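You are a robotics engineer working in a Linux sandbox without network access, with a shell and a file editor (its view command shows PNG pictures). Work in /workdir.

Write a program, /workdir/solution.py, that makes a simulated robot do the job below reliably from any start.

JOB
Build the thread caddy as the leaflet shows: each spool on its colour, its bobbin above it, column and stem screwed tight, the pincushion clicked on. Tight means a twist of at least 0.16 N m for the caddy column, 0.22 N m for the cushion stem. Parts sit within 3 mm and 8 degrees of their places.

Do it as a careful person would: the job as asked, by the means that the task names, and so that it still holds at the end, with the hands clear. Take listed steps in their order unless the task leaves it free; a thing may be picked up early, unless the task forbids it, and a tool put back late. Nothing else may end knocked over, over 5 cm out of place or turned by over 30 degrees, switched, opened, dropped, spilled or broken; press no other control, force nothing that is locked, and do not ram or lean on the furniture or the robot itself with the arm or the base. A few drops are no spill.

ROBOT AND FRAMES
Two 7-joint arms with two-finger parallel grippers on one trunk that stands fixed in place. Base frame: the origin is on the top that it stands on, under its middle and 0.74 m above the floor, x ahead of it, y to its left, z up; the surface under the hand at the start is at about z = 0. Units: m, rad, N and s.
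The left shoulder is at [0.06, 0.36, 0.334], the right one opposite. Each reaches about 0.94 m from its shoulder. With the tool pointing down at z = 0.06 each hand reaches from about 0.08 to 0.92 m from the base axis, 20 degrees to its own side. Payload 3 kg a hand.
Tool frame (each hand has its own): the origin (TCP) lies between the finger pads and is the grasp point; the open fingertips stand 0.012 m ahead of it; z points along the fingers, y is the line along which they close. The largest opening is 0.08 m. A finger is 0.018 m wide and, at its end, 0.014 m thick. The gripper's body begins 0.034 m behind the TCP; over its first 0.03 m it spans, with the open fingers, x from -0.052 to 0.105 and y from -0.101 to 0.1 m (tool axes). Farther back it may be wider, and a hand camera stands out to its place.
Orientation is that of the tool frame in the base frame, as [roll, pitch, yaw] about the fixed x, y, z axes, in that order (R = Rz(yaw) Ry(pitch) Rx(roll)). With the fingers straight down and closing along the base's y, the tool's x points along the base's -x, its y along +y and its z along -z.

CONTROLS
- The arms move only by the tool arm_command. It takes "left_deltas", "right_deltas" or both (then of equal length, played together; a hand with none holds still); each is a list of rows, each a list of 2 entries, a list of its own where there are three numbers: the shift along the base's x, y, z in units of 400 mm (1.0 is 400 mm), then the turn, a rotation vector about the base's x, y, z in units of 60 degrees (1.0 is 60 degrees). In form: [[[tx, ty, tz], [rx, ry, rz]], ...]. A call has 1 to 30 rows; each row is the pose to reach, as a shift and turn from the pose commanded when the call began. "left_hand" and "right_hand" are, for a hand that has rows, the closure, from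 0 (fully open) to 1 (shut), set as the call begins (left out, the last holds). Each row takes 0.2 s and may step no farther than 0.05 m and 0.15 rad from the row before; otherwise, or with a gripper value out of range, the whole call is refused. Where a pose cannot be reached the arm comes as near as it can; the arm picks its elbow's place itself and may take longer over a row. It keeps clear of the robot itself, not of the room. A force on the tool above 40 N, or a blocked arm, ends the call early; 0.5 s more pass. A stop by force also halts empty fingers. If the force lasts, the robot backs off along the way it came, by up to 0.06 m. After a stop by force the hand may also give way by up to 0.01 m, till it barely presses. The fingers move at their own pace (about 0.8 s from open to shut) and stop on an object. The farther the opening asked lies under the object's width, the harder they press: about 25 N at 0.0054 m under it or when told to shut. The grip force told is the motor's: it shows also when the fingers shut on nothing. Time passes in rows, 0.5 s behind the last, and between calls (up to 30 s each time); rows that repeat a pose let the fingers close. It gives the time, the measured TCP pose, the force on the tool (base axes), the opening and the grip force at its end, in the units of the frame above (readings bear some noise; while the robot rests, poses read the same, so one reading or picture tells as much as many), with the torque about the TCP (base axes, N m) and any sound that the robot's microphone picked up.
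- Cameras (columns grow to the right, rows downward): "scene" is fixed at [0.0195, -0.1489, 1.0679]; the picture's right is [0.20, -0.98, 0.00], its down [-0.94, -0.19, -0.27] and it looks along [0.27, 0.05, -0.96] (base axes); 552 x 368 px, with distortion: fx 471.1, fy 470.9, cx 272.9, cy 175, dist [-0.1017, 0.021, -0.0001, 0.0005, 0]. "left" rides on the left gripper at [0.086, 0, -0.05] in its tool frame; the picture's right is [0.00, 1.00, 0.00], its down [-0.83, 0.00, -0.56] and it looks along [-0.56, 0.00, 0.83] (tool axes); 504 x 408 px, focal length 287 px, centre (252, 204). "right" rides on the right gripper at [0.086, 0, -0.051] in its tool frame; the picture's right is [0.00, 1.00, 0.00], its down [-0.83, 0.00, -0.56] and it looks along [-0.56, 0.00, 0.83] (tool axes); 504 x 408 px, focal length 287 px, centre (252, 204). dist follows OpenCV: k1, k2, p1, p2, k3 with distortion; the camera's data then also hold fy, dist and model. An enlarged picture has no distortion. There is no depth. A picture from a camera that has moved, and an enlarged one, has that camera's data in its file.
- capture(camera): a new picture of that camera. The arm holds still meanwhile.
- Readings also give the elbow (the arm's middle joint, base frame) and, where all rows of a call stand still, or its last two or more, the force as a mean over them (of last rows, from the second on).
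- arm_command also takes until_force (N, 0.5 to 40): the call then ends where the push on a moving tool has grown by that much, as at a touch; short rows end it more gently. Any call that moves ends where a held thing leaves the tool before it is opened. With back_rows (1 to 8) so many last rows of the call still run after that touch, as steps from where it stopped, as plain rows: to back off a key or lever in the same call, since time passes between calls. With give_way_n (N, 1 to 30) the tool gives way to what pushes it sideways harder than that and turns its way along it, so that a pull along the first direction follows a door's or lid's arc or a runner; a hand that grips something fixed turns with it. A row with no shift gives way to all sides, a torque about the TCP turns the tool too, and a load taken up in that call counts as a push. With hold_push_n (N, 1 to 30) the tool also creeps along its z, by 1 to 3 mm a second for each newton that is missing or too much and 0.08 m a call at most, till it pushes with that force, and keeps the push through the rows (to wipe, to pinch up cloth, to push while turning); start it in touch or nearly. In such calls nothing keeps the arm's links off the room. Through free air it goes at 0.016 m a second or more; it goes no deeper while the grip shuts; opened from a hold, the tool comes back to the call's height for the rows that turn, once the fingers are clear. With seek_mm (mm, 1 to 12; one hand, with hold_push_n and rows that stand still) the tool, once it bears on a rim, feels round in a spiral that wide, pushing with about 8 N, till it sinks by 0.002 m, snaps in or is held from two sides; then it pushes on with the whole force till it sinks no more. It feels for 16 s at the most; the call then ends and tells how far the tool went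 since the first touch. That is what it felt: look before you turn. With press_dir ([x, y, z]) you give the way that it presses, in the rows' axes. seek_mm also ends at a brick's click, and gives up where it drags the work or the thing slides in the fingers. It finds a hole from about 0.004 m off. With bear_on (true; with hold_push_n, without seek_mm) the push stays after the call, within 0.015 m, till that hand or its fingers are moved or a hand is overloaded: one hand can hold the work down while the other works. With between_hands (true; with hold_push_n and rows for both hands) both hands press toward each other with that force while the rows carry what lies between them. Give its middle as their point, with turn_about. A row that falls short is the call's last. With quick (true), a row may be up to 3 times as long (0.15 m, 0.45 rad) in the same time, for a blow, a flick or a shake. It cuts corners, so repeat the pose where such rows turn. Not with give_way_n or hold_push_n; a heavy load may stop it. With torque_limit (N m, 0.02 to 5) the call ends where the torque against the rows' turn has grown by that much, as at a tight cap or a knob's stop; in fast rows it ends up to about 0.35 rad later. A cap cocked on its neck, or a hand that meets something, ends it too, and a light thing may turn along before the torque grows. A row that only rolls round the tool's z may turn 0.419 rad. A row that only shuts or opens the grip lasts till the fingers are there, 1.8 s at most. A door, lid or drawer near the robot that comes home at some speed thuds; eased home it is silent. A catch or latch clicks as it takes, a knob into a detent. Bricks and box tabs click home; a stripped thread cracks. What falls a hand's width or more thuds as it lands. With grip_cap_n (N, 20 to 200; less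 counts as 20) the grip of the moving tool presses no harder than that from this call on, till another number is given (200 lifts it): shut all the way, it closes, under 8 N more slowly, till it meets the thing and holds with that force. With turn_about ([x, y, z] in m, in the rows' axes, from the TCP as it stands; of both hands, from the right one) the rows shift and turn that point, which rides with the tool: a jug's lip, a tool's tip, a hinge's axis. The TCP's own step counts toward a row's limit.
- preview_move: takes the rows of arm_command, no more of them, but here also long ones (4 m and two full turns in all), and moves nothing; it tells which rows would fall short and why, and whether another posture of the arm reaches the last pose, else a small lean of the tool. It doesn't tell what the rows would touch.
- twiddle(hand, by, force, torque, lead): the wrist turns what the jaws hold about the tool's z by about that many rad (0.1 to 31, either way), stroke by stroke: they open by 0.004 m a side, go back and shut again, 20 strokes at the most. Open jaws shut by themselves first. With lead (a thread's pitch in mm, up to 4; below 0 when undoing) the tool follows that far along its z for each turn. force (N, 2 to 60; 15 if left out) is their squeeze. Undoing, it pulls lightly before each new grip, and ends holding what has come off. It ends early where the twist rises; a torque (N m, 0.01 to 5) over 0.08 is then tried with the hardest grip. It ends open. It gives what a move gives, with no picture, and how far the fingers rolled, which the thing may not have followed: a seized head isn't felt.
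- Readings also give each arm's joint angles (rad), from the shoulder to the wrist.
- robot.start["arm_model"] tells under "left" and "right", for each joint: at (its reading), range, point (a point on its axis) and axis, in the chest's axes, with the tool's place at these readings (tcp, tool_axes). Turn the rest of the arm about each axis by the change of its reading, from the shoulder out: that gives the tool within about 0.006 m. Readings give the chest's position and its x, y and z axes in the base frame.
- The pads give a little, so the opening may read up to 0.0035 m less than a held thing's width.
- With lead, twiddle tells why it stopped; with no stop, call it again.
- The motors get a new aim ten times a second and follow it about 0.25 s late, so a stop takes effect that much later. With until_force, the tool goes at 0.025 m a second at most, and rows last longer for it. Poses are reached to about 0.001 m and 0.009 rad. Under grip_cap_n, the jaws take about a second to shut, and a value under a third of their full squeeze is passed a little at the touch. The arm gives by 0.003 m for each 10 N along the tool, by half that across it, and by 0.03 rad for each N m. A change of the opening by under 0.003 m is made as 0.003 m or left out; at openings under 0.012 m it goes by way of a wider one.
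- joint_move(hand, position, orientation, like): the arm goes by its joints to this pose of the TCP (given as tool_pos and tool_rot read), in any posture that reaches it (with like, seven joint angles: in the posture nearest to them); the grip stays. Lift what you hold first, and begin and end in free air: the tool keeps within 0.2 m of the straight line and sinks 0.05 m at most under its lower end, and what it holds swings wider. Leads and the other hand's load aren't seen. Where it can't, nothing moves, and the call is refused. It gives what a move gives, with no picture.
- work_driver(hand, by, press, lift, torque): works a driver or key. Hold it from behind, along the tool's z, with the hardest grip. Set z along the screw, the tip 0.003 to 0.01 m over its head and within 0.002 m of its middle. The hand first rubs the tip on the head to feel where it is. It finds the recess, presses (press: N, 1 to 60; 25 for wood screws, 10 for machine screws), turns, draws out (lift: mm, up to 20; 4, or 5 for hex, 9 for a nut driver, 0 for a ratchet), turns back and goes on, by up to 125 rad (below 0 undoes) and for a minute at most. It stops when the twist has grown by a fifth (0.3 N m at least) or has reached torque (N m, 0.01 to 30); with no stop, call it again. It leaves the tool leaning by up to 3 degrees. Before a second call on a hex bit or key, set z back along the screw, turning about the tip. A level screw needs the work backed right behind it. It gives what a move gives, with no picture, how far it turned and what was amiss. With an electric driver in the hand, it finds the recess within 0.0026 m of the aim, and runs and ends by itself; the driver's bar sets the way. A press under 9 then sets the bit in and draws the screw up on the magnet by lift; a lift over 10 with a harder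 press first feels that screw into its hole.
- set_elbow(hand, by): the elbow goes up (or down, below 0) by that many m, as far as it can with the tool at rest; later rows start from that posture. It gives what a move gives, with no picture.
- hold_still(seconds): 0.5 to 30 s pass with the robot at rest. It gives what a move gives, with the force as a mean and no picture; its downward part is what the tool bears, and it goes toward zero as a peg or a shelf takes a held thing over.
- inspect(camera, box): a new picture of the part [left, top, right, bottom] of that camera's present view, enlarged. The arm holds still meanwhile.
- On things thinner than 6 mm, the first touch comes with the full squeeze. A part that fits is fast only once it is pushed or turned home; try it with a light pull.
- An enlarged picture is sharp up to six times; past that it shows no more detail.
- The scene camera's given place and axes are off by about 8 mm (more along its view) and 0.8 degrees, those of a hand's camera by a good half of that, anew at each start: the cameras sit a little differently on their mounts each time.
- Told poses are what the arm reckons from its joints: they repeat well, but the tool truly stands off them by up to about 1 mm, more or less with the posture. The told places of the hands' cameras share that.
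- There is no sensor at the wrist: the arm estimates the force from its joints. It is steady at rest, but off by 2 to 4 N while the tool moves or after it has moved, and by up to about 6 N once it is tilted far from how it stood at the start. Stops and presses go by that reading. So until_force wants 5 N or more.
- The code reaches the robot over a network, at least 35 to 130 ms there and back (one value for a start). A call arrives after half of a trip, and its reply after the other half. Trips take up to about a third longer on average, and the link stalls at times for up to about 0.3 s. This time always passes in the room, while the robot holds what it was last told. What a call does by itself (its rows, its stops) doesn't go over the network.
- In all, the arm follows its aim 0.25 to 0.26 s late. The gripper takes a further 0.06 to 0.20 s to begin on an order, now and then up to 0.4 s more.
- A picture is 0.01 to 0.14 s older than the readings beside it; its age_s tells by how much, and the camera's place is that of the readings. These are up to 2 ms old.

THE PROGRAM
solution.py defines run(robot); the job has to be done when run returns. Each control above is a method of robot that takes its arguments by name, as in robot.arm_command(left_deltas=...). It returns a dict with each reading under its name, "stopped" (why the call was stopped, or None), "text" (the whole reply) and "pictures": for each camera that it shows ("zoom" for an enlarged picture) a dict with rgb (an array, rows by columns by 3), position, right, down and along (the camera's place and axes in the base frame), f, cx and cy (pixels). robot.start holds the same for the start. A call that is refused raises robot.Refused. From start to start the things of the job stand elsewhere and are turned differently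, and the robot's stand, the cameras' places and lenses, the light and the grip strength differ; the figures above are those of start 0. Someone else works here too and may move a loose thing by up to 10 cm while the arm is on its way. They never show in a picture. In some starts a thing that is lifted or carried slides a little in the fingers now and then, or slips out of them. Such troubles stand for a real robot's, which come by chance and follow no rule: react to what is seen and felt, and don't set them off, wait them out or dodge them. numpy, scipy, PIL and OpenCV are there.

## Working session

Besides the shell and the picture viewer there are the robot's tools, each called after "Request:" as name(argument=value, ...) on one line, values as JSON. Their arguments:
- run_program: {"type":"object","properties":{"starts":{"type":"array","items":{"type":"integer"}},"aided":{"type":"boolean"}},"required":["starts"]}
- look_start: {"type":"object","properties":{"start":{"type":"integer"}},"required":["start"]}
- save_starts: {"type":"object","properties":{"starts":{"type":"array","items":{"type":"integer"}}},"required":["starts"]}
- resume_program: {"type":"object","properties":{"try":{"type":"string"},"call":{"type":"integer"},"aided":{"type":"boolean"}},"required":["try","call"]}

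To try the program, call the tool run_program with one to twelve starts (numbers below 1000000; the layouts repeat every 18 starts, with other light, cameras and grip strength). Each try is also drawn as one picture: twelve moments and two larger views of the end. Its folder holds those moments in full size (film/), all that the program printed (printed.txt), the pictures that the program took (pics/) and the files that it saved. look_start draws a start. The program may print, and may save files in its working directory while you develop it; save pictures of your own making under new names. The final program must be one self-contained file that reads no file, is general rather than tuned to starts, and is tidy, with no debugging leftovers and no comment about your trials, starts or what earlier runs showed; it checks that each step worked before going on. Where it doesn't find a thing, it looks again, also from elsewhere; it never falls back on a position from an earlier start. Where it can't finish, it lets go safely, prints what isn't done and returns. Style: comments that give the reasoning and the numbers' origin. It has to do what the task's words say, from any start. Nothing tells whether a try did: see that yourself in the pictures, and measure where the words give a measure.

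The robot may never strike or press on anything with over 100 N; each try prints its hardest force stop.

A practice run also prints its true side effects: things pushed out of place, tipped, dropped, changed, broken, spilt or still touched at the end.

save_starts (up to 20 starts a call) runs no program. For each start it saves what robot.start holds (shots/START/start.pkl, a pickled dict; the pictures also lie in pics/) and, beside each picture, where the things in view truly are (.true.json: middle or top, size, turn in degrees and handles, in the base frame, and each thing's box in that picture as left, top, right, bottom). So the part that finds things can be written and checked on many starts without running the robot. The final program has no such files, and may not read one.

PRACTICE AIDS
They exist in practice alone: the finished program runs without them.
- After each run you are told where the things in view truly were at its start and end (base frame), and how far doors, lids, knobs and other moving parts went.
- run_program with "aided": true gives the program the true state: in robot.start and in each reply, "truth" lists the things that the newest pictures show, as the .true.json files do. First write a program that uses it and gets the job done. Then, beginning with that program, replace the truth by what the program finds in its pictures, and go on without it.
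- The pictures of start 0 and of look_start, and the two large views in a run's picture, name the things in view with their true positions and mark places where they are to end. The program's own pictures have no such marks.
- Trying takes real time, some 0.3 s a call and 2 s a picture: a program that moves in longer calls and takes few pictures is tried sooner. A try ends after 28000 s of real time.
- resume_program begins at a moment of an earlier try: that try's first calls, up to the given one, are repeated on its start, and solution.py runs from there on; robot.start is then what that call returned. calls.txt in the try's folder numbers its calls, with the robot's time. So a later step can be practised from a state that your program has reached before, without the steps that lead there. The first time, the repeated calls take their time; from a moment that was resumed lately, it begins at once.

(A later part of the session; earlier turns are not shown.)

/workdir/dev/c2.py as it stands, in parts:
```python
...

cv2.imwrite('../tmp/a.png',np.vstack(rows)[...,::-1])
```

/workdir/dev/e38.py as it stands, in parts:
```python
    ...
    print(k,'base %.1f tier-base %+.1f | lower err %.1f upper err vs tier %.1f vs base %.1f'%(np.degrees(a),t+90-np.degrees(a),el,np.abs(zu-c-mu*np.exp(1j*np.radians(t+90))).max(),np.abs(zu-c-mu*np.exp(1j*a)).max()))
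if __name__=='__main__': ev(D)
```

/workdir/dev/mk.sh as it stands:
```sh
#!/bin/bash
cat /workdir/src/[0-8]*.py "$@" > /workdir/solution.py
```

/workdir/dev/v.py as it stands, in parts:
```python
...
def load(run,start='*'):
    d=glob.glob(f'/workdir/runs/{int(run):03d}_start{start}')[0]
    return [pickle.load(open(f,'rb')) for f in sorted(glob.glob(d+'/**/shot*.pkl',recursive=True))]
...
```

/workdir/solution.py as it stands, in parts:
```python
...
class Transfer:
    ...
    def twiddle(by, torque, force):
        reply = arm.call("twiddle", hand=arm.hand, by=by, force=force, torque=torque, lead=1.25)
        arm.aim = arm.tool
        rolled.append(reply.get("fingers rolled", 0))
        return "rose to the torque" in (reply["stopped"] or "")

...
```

```bash
cd /workdir; cp solution.py tmp/final_run38.py; cat dev/e15.py | head -40; cat > dev/e40.py <<'E'
import numpy as np
def run(robot):
    s=robot.start; hand=max(('left','right'),key=lambda h:s[h+'_grasp_force'])
    def state(tag):
        T={}
        for cam in (hand,'scene'):
            for t in robot.capture(camera=cam)['truth']:
                n=t.get('name') or t.get('what')
                if 'silk' not in n and ('caddy' in n or 'stem' in n): T[n.split()[1]]=(t.get('turn',t.get('turned',t.get('yaw'))),t.get('middle'))
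        print(tag,T)
    state('start')
    tot=0
    for k in range(14):
        r=robot.twiddle(hand=hand,by=2.8,force=20,torque=.28,lead=1.25); tot+=r.get('fingers rolled',0)
        state('%.2f %s %s'%(tot,np.round(r[hand+'_tool_pos'],4),bool(r['stopped'])))
        if r['stopped']: break
    r=robot.twiddle(hand=hand,by=1,force=20,torque=.32,lead=1.25); state('extra %s %s'%(r.get('fingers rolled'),r['stopped']))
E
cp dev/e40.py solution.py
```

```text
def tr(arm,tag):
    part=arm.scene.parts[12] if arm.scene.tier.fitted else arm.scene.parts[0]
    v=arm.look(part.home(circle(0.026,part.face)))
    print(tag,'shot',v.n,'rolled',arm.readings.get('fingers rolled'),'strokes',arm.readings.get('strokes'),LASTSTOP[0],'heard',arm.heard.strip(),[(t['name'].split()[-1],t['yaw']) for t in arm.readings['truth'] if 'silk' not in t['name']],flush=True)
LASTSTOP=['']
def screw(arm):
    part=arm.load
    def tw(by,torque,force=20):
        r=arm.call('twiddle',hand=arm.hand,by=by,force=force,torque=torque,lead=1.25); arm.aim=arm.tool
        LASTSTOP[0]=(r['stopped'] or '-')[:40]; tr(arm,f'{part.kind} by {by} tq {torque} f {force}')
        return 'rose' in LASTSTOP[0]
    def probe(n):
        arm.set_gap(0); out=[]
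        for i in range(n):
            arm.rows([arm.aim.nudged(np.r_[0,0,0,0,0,-0.04*k/2]) for k in (1,2)]); m=arm.read('moment')[2]
            out.append(f"{np.degrees(bearing(arm.tool.R[:,0])):.0f}:{m:.2f}")
            if m>0.5: break
        print('  probe g',arm.read('grasp_force'),' '.join(out)); arm.set_gap(opening(part)+0.005); LASTSTOP[0]=''; tr(arm,'  after probe')
    arm.press(6); print('grip',arm.read('grasp_force')); tr(arm,'pressed')
    if part.kind=='column':
        any(tw(30,0.2) for _ in range(4)); tw(1,0.32,60); probe(8)
    elif not STAGE:
        any(tw(6,0.28) for _ in range(9)); tw(1,0.32,60); tw(1,0.38,60)
    else:
        probe(6)
        for tq in (0.44,0.55,0.7,1.0): tw(0.6,tq,60)
STAGE=[]
def run(robot):
    job=Job(robot); sc=job.scene
    for n in ('column','tier','stem'):
        if not job.fit(part_named(job,n)): return
    tier,stem=sc.tier,part_named(job,'stem')
    way=ways_to_take(job.arms,tier)[0]; arm=way.arm; print(desc(way))
    arm.other.park(); arm.set_gap(opening(tier)); arm.travel(way.above)
    locate(arm,tier,0.004); pose=tier.pose; tool=pose*way.hold.inverse()
    arm.descend(tool); arm.set_gap(0); tr(arm,'tier gripped')
    for a in (-2,-4,-6,0,3):
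        arm.rows(arm.line(pose*Pose(0*Z,spin(Z,np.radians(a)))*way.hold.inverse(),0.001)); print('  F',arm.read('ft_force')); tr(arm,f'tier turned {a}')
```

Request:
resume_program(try="038_start102", call=472, aided=true)

```text
start 102: the program ran to its end; ended at 1040 s after 35 calls; force stops 0; side effects: none; picture: runs/039_start102/film.png
truly, at the start (base frame, m): caddy tier middle [0.369, -0.217, 0.043], turned -96.0 degrees; silk spool middle [0.291, -0.089, 0.029], turned -96.0 degrees; silk bobbin middle [0.282, 0.329, 0.01], turned -96.0 degrees; silk spool middle [0.451, 0.262, 0.029], turned -96.0 degrees; silk bobbin middle [0.275, -0.192, 0.01], turned 1.0 degrees; silk spool middle [0.392, 0.422, 0.029], turned -96.0 degrees; silk bobbin middle [0.136, -0.201, 0.006], turned -77.0 degrees; silk spool middle [0.377, 0.267, 0.029], turned -96.0 degrees; silk bobbin middle [0.227, -0.104, 0.01], turned -1.0 degrees; silk spool middle [0.351, -0.093, 0.029], turned -96.0 degrees; silk bobbin middle [0.293, 0.436, 0.01], turned -96.0 degrees; silk spool middle [0.384, 0.344, 0.029], turned -96.0 degrees; silk bobbin middle [0.224, -0.148, 0.01], turned 66.0 degrees; silk spool middle [0.34, 0.366, 0.029], turned -117.0 degrees; silk bobbin middle [0.313, 0.255, 0.01], turned 46.0 degrees; silk spool middle [0.25, 0.274, 0.029], turned -51.0 degrees
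truly, at the end (base frame, m): caddy tier middle [0.299, 0.091, 0.149], turned -100.0 degrees; silk spool middle [0.246, 0.096, 0.047], turned 39.0 degrees; silk bobbin middle [0.247, 0.096, 0.078], turned -153.0 degrees; silk spool middle [0.277, 0.043, 0.047], turned 128.0 degrees; silk spool middle [0.339, 0.055, 0.047], turned 147.0 degrees; silk bobbin middle [0.339, 0.056, 0.078], turned 38.0 degrees; silk spool middle [0.345, 0.117, 0.047], turned -132.0 degrees; silk bobbin middle [0.345, 0.117, 0.078], turned -85.0 degrees; silk spool middle [0.288, 0.143, 0.047], turned -172.0 degrees; silk bobbin middle [0.288, 0.143, 0.078], turned 118.0 degrees; silk spool middle [0.384, 0.344, 0.029], turned -96.0 degrees; silk bobbin middle [0.224, -0.148, 0.01], turned 66.0 degrees; silk spool middle [0.34, 0.366, 0.029], turned -117.0 degrees; silk bobbin middle [0.313, 0.255, 0.01], turned 46.0 degrees; silk spool middle [0.25, 0.274, 0.029], turned -51.0 degrees; silk bobbin middle [0.282, 0.382, 0.01], turned -96.0 degrees
start {'tier': (-97.0, None)}
2.79 [0.2994 0.091  0.2168] False {'tier': (-97.0, None), 'column': (-29.0, None)}
5.59 [0.2988 0.0917 0.2162] False {'tier': (-97.0, None)}
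8.38 [0.2988 0.0921 0.2155] False {'tier': (-97.0, None)}
11.17 [0.2991 0.0913 0.2144] False {'tier': (-97.0, None)}
13.96 [0.2992 0.0912 0.2138] False {'tier': (-97.0, None)}
16.76 [0.299  0.0916 0.2129] False {'tier': (-97.0, None)}
19.55 [0.2987 0.0916 0.2123] False {'tier': (-97.0, None)}
22.34 [0.2987 0.0914 0.2109] False {'tier': (-97.0, None)}
25.14 [0.2986 0.0919 0.2108] False {'tier': (-100.0, None)}
25.33 [0.2986 0.0919 0.2104] True {'tier': (-100.0, None)}
extra 0.035 the twist at the wrist rose to the torque asked for {'tier': (-100.0, None)}
```

```bash
cd /workdir; python3 - <<'E'
import json,glob
print(json.load(open(sorted(glob.glob('shots/3/**/*.true.json',recursive=True)+glob.glob('pics/**/*.true.json',recursive=True))[0])))
E
cat > dev/e40.py <<'E'
import numpy as np
def run(robot):
    s=robot.start; hand=max(('left','right'),key=lambda h:s[h+'_grasp_force'])
    def state(tag):
        T={}
        for box in ([212,200,292,265],[200,60,304,144],[200,130,304,214]):
            for t in robot.inspect(camera=hand,box=box)['truth']:
                n=t['name']
                if 'silk' not in n: T[n.split()[-1]]=t['yaw']
        print(tag,T)
    state('start')
    tot=0
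    for by in (11.2,11.2,1,.5,.5,.5,.5,.5,.5,.5):
        r=robot.twiddle(hand=hand,by=by,force=20,torque=.28,lead=1.25); tot+=r.get('fingers rolled',0)
        state('%.2f %s %s'%(tot,np.round(r[hand+'_tool_pos'],4),bool(r['stopped'])))
        if r['stopped']: break
    r=robot.twiddle(hand=hand,by=1,force=20,torque=.32,lead=1.25); state('extra %s %s'%(r.get('fingers rolled'),r['stopped']))
E
cp dev/e40.py solution.py
```

```text
{'time_s': 0.0, 'things': [{'name': 'caddy tier', 'centre': [0.361, -0.217, 0.043], 'size': [0.128, 0.128, 0.078], 'yaw': -97.0, 'tilt': 0, 'foot_top_z': [0.004, 0.082]}, {'name': 'silk spool', 'centre': [0.287, -0.087, 0.029], 'size': [0.029, 0.029, 0.05], 'yaw': -97.0, 'tilt': 0, 'foot_top_z': [0.004, 0.054]}, {'name': 'silk bobbin', 'centre': [0.33, 0.33, 0.01], 'size': [0.021, 0.021, 0.012], 'yaw': 86.0, 'tilt': 0, 'foot_top_z': [0.004, 0.016]}, {'name': 'silk spool', 'centre': [0.455, 0.26, 0.029], 'size': [0.029, 0.029, 0.05], 'yaw': -97.0, 'tilt': 0, 'foot_top_z': [0.004, 0.054], 'box': [350, 14, 402, 55]}, {'name': 'silk bobbin', 'centre': [0.256, -0.172, 0.01], 'size': [0.021, 0.021, 0.012], 'yaw': -179.0, 'tilt': 0, 'foot_top_z': [0.004, 0.016]}, {'name': 'silk spool', 'centre': [0.399, 0.421, 0.029], 'size': [0.029, 0.029, 0.05], 'yaw': -97.0, 'tilt': 0, 'foot_top_z': [0.004, 0.054]}, {'name': 'silk bobbin', 'centre': [0.157, -0.222, 0.006], 'size': [0.021, 0.021, 0.012], 'yaw': 26.0, 'tilt': 0, 'foot_top_z': [0.0, 0.012]}, {'name': 'silk spool', 'centre': [0.38, 0.266, 0.029], 'size': [0.029, 0.029, 0.05], 'yaw': -97.0, 'tilt': 0, 'foot_top_z': [0.004, 0.054]}, {'name': 'silk bobbin', 'centre': [0.246, -0.067, 0.01], 'size': [0.021, 0.021, 0.012], 'yaw': -75.0, 'tilt': 0, 'foot_top_z': [0.004, 0.016]}, {'name': 'silk spool', 'centre':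 [0.346, -0.093, 0.029], 'size': [0.029, 0.029, 0.05], 'yaw': -97.0, 'tilt': 0, 'foot_top_z': [0.004, 0.054]}, {'name': 'silk bobbin', 'centre': [0.3, 0.437, 0.01], 'size': [0.021, 0.021, 0.012], 'yaw': -97.0, 'tilt': 0, 'foot_top_z': [0.004, 0.016]}, {'name': 'silk spool', 'centre': [0.389, 0.343, 0.029], 'size': [0.029, 0.029, 0.05], 'yaw': -97.0, 'tilt': 0, 'foot_top_z': [0.004, 0.054]}, {'name': 'silk bobbin', 'centre': [0.208, -0.15, 0.01], 'size': [0.021, 0.021, 0.012], 'yaw': -86.0, 'tilt': 0, 'foot_top_z': [0.004, 0.016]}, {'name': 'silk spool', 'centre': [0.344, 0.399, 0.029], 'size': [0.029, 0.029, 0.05], 'yaw': -97.0, 'tilt': 0, 'foot_top_z': [0.004, 0.054]}, {'name': 'silk bobbin', 'centre': [0.288, 0.289, 0.01], 'size': [0.021, 0.021, 0.012], 'yaw': -83.0, 'tilt': 0, 'foot_top_z': [0.004, 0.016]}, {'name': 'silk spool', 'centre': [0.335, 0.289, 0.029], 'size': [0.029, 0.029, 0.05], 'yaw': 76.0, 'tilt': 0, 'foot_top_z': [0.004, 0.054]}]}
```

Request:
resume_program(try="038_start105", call=473, aided=true)

```text
start 105: the program ran to its end; ended at 994 s after 35 calls; force stops 0; side effects: none; picture: runs/040_start105/film.png
truly, at the start (base frame, m): caddy tier middle [0.414, -0.145, 0.043], turned -89.0 degrees; silk spool middle [0.309, -0.036, 0.029], turned 165.0 degrees; silk bobbin middle [0.294, 0.397, 0.01], turned -62.0 degrees; silk spool middle [0.485, 0.306, 0.029], turned -100.0 degrees; silk bobbin middle [0.286, -0.088, 0.01], turned 45.0 degrees; silk spool middle [0.439, 0.47, 0.029], turned -100.0 degrees; silk bobbin middle [0.131, -0.16, 0.006], turned 141.0 degrees; silk spool middle [0.411, 0.317, 0.029], turned -100.0 degrees; silk bobbin middle [0.267, -0.026, 0.01], turned -89.0 degrees; silk spool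 middle [0.382, -0.024, 0.029], turned -89.0 degrees; silk bobbin middle [0.34, 0.479, 0.01], turned 87.0 degrees; silk spool middle [0.425, 0.393, 0.029], turned -100.0 degrees; silk bobbin middle [0.25, -0.134, 0.01], turned 165.0 degrees; silk spool middle [0.368, 0.42, 0.029], turned 170.0 degrees; silk bobbin middle [0.363, 0.311, 0.01], turned -33.0 degrees; silk spool middle [0.365, 0.359, 0.029], turned -100.0 degrees
truly, at the end (base frame, m): caddy tier middle [0.329, 0.143, 0.149], turned -97.0 degrees; silk spool middle [0.276, 0.15, 0.047], turned -62.0 degrees; silk bobbin middle [0.277, 0.149, 0.078], turned 136.0 degrees; silk spool middle [0.306, 0.095, 0.047], turned 153.0 degrees; silk spool middle [0.425, 0.393, 0.029], turned -100.0 degrees; silk bobbin middle [0.363, 0.311, 0.01], turned -33.0 degrees; silk spool middle [0.365, 0.359, 0.029], turned -100.0 degrees; caddy column middle [0.329, 0.143, 0.083], turned 23.0 degrees; cushion stem middle [0.329, 0.143, 0.179], turned 15.0 degrees; pincushion middle [0.503, 0.389, 0.021], turned -100.0 degrees; caddy foot middle [0.329, 0.143, 0.045], turned -97.0 degrees; caddy tray middle [0.363, -0.106, 0.006], turned -89.0 degrees; silk tray middle [0.415, 0.395, 0.006], turned -100.0 degrees; leaflet middle [0.688, 0.388, 0.133], turned -92.0 degrees
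start {'tier': -97.0}
11.21 [0.3286 0.1427 0.2164] False {'tier': -97.0}
22.41 [0.3289 0.1427 0.2152] False {'tier': -97.0}
23.41 [0.329  0.1427 0.2149] False {'tier': -97.0}
23.91 [0.329  0.1426 0.2147] False {'tier': -97.0}
24.42 [0.3292 0.1427 0.2144] False {'tier': -97.0}
24.92 [0.3292 0.1426 0.2142] False {'tier': -97.0}
25.10 [0.3295 0.1427 0.2134] True {'tier': -96.0}
extra 0.017 the twist at the wrist rose to the torque asked for {'tier': -97.0}
```

```bash
cd /workdir; cp tmp/final_run38.py solution.py; md5sum solution.py; ls -la --time-style=full-iso runs/039_start102 runs/040_start105 | head -30; ls runs/038_start105/pics | tail -22 | tr '\n' ' '; cat runs/038_start105/pics/$(ls runs/038_start105/pics | tail -2 | head -1)
```

```text
147bc5ca87f425a14848ee92cfb3b4b6  solution.py
runs/039_start102:
total 1684
drwxr-xr-x   4 agent agent    4096 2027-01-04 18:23:26.690930152 +0000 .
drwxr-xr-x 119 agent agent    4096 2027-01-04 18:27:33.626939178 +0000 ..
-rw-r--r--   1 agent agent   11353 1970-01-01 00:00:00.000000000 +0000 calls.txt
drwxr-xr-x   2 agent agent    4096 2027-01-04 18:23:26.678930152 +0000 film
-rw-r--r--   1 agent agent 1687045 1970-01-01 00:00:00.000000000 +0000 film.png
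drwxr-xr-x   2 agent agent    4096 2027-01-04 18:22:51.006457982 +0000 pics
-rw-r--r--   1 agent agent     732 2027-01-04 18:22:51.014928848 +0000 printed.txt
-rw-r--r--   1 agent agent     856 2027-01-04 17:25:33.062522359 +0000 solution.py

runs/040_start105:
total 1176
drwxr-xr-x   4 agent agent    4096 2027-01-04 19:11:31.219035579 +0000 .
drwxr-xr-x 119 agent agent    4096 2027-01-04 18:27:33.626939178 +0000 ..
-rw-r--r--   1 agent agent   11367 1970-01-01 00:00:00.000000000 +0000 calls.txt
drwxr-xr-x   2 agent agent    4096 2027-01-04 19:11:31.211035579 +0000 film
-rw-r--r--   1 agent agent 1164241 1970-01-01 00:00:00.000000000 +0000 film.png
drwxr-xr-x   2 agent agent    4096 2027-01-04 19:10:47.495153459 +0000 pics
-rw-r--r--   1 agent agent     458 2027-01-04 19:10:47.499033981 +0000 printed.txt
-rw-r--r--   1 agent agent     824 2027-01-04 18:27:33.633017896 +0000 solution.py
710_zoom.json 710_zoom.png 718_zoom.json 718_zoom.png 721_zoom.json 721_zoom.png 722_zoom.json 722_zoom.png 730_zoom.json 730_zoom.png 738_zoom.json 738_zoom.png 741_zoom.json 741_zoom.png 747_zoom.json 747_zoom.png 751_zoom.json 751_zoom.png 754_zoom.json 754_zoom.png 755_zoom.json 755_zoom.png {"position": [0.3278, 0.2251, 0.3134], "right": [0.9677, 0.252, -0.0014], "down": [0.209, -0.7994, 0.5633], "along": [0.1408, -0.5455, -0.8262], "f": 642.8, "cx": 349.4, "cy": 183.8, "age_s": 0.089}
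```

```bash
cd /workdir; grep -h -B1 "tier turned\|tier gripped" runs/025_*/printed.txt | cut -c1-220 | head -70; grep -h -A1 "probe g" runs/025_*/printed.txt | cut -c1-220 | head -40
```

```text
r 1.23 hd -120 p 0.25 d0
tier gripped shot 51 rolled 0.035 strokes 2 the twist at the wrist rose to the torqu heard  [('tier', -105.0)]
  F [-1.9  3.4  1.7]
tier turned -2 shot 52 rolled 0.035 strokes 2 the twist at the wrist rose to the torqu heard  [('tier', -105.0)]
  F [-2.3  4.2  0.6]
tier turned -4 shot 53 rolled 0.035 strokes 2 the twist at the wrist rose to the torqu heard  [('tier', -106.0)]
  F [-1.1  3.5  0.1]
tier turned -6 shot 54 rolled 0.035 strokes 2 the twist at the wrist rose to the torqu heard  [('tier', -107.0)]
  F [ 5.2 -0.2  1. ]
tier turned 0 shot 55 rolled 0.035 strokes 2 the twist at the wrist rose to the torqu heard  [('tier', -106.0)]
  F [ 4.2 -0.5  0.6]
tier turned 3 shot 56 rolled 0.035 strokes 2 the twist at the wrist rose to the torqu heard  [('tier', -105.0)]
--
l 1.40 hd  120 p 0.25 d0
tier gripped shot 51 rolled 0.035 strokes 2 the twist at the wrist rose to the torqu heard  [('tier', -98.0)]
  F [ 2.1 -0.6  0.7]
tier turned -2 shot 52 rolled 0.035 strokes 2 the twist at the wrist rose to the torqu heard  [('tier', -98.0)]
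  F [ 4.4 -0.8 -0.1]
tier turned -4 shot 53 rolled 0.035 strokes 2 the twist at the wrist rose to the torqu heard  [('tier', -99.0)]
  F [ 4.6 -2.2 -0.2]
tier turned -6 shot 54 rolled 0.035 strokes 2 the twist at the wrist rose to the torqu heard  [('tier', -100.0)]
  F [ 0.3 -4.2  0.9]
tier turned 0 shot 55 rolled 0.035 strokes 2 the twist at the wrist rose to the torqu heard  [('tier', -98.0)]
  F [ 1.1 -5.6 -0.4]
tier turned 3 shot 56 rolled 0.035 strokes 2 the twist at the wrist rose to the torqu heard  [('tier', -97.0)]
--
r 1.22 hd  120 p 0.25 d0
tier gripped shot 67 rolled 0.017 strokes 2 the twist at the wrist rose to the torqu heard  [('tier', -93.0)]
  F [4.1 0.3 0.3]
tier turned -2 shot 68 rolled 0.017 strokes 2 the twist at the wrist rose to the torqu heard  [('tier', -93.0)]
  F [ 4.8 -0.6  0. ]
tier turned -4 shot 69 rolled 0.017 strokes 2 the twist at the wrist rose to the torqu heard  [('tier', -94.0)]
  F [ 5. -1.  0.]
tier turned -6 shot 70 rolled 0.017 strokes 2 the twist at the wrist rose to the torqu heard  [('tier', -94.0)]
  F [-0.3 -5.3 -1.1]
tier turned 0 shot 71 rolled 0.017 strokes 2 the twist at the wrist rose to the torqu heard  [('tier', -93.0)]
  F [ 1.9 -4.2 -0.5]
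tier turned 3 shot 72 rolled 0.017 strokes 2 the twist at the wrist rose to the torqu heard  [('tier', -92.0)]
--
r 1.40 hd -120 p 0.25 d0
tier gripped shot 51 rolled 0.035 strokes 2 the twist at the wrist rose to the torqu heard  [('tier', -93.0)]
  F [-3.6  3.8  1.4]
tier turned -2 shot 52 rolled 0.035 strokes 2 the twist at the wrist rose to the torqu heard  [('tier', -93.0)]
  F [-2.9  5.5  0.8]
tier turned -4 shot 53 rolled 0.035 strokes 2 the twist at the wrist rose to the torqu heard  [('tier', -94.0)]
  F [-3.2  5.6  1.1]
tier turned -6 shot 54 rolled 0.035 strokes 2 the twist at the wrist rose to the torqu heard  [('tier', -95.0)]
  F [4.2 1.1 0.5]
tier turned 0 shot 55 rolled 0.035 strokes 2 the twist at the wrist rose to the torqu heard  [('tier', -95.0)]
  F [ 4.8  0.7 -0.1]
tier turned 3 shot 56 rolled 0.035 strokes 2 the twist at the wrist rose to the torqu heard  [('tier', -93.0)]
  probe g 31.9 2:0.31 -0:0.29 -3:0.14 -5:0.18 -8:-0.01 -10:0.03 -12:0.13 -14:0.30
  after probe shot 26 rolled 0.279 strokes 2  heard  [('tier', -89.0)]
--
  probe g 31.9 -121:0.59
  after probe shot 61 rolled 0.035 strokes 2  heard  [('tier', -105.0)]
--
  probe g 31.6 -111:0.63
  after probe shot 79 rolled 0.593 strokes 1  heard  [('tier', -169.0)]
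--
  probe g 31.9 59:0.65
  after probe shot 188 rolled 0.593 strokes 1  heard  [('tier', 122.0)]
--
  probe g 43.3 -6:0.55
  after probe shot 26 rolled 0.035 strokes 2  heard  [('tier', -85.0)]
--
  probe g 42.9 18:0.47 17:0.80
  after probe shot 61 rolled 0.035 strokes 2  heard  [('tier', -99.0)]
--
  probe g 24.8 69:0.55
  after probe shot 34 rolled 0.017 strokes 2  heard  [('tier', -79.0)]
--
  probe g 37.8 136:0.11 134:-0.02 132:0.08 129:0.02 127:0.07 125:0.05 122:0.03 120:0.07
  after probe shot 25 rolled 0.035 strokes 2  heard  [('tier', -84.0)]
--
  probe g 38.0 -123:0.51
  after probe shot 42 rolled 0.035 strokes 2  heard  [('tier', -84.0)]
--
  probe g 37.7 -61:0.73
  after probe shot 77 rolled 0.017 strokes 2  heard  [('tier', -92.0)]
--
  probe g 38.1 69:0.85
  after probe shot 113 rolled 0.593 strokes 1  heard  [('tier', -177.0)]
--
  probe g 24.5 -127:0.26 -129:0.38 -131:0.33 -134:0.09 -136:0.20 -139:0.23 -141:0.12 -144:0.04
  after probe shot 26 rolled 0.035 strokes 2  heard  [('tier', -84.0)]
--
  probe g 34.1 -126:0.36 -128:0.23 -130:0.19 -133:0.09 -135:0.23 -138:0.16 -140:0.06 -142:0.19
  after probe shot 26 rolled 0.367 strokes 2  heard  [('tier', -90.0)]
--
  probe g 33.9 158:0.27 156:0.29 154:0.49 152:0.65
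```

```bash
cd /workdir/dev; cat > e41.py <<'E'
# for an untraced run: the last picture centred on each peg's bobbin, and the end of the film
import numpy as np,json,glob,cv2,sys
def montage(run,D):
  rows=[]
  for k,(lo,up,t) in D.items():
    m=[53*np.exp(1j*(np.pi+2*np.pi*i/5)) for i,p in enumerate(lo) if p]; z=[complex(*p) for p in lo if p]
    a=np.angle(np.vdot(m-np.mean(m),z-np.mean(z))); c=np.mean(z)-np.exp(1j*a)*np.mean(m)
    P=[(c+53*np.exp(1j*(a+np.pi+2*np.pi*i/5)),78) for i in range(5)]+[(c+45*np.exp(1j*(np.radians(t+270)+2*np.pi*i/3)),176) for i in range(3)]
    J=[(f,json.load(open(f))) for f in sorted(glob.glob(f'../runs/{run:03d}_start{k}/pics/*zoom.json'),key=lambda f:int(f.split('/')[-1].split('_')[0]))]
    row=[np.zeros((100,50,3),np.uint8)]; cv2.putText(row[0],str(k),(2,55),0,.6,(0,255,255),1)
    for w,h in P:
        p=np.array([w.real,w.imag,h])/1000; im=np.zeros((100,124,3),np.uint8)
        for f,j in J:
            q=np.array([j['right'],j['down'],j['along']])@(p-j['position']); u=j['f']*q[:2]/q[2]+[j['cx']-252,j['cy']-204]
            if 0<q[2]<.3 and np.hypot(*u)<65 and j['f']/q[2]>4500: im=cv2.resize(cv2.imread(f[:-4]+'png'),(124,100),interpolation=cv2.INTER_AREA)
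        row.append(im)
    e=cv2.imread(sorted(glob.glob(f'../runs/{run:03d}_start{k}/film/*'))[-1]); H,W=e.shape[:2]
    row.append(cv2.resize(e[int(.25*H):int(.75*H),int(.3*W):int(.8*W)],(160,100),interpolation=cv2.INTER_AREA))
    rows.append(np.hstack(row))
  cv2.imwrite('../tmp/a.png',np.vstack(rows))
if __name__=='__main__':
    from e38 import D; montage(38,D)
E
python3 e41.py
```

```text
(no output)
```

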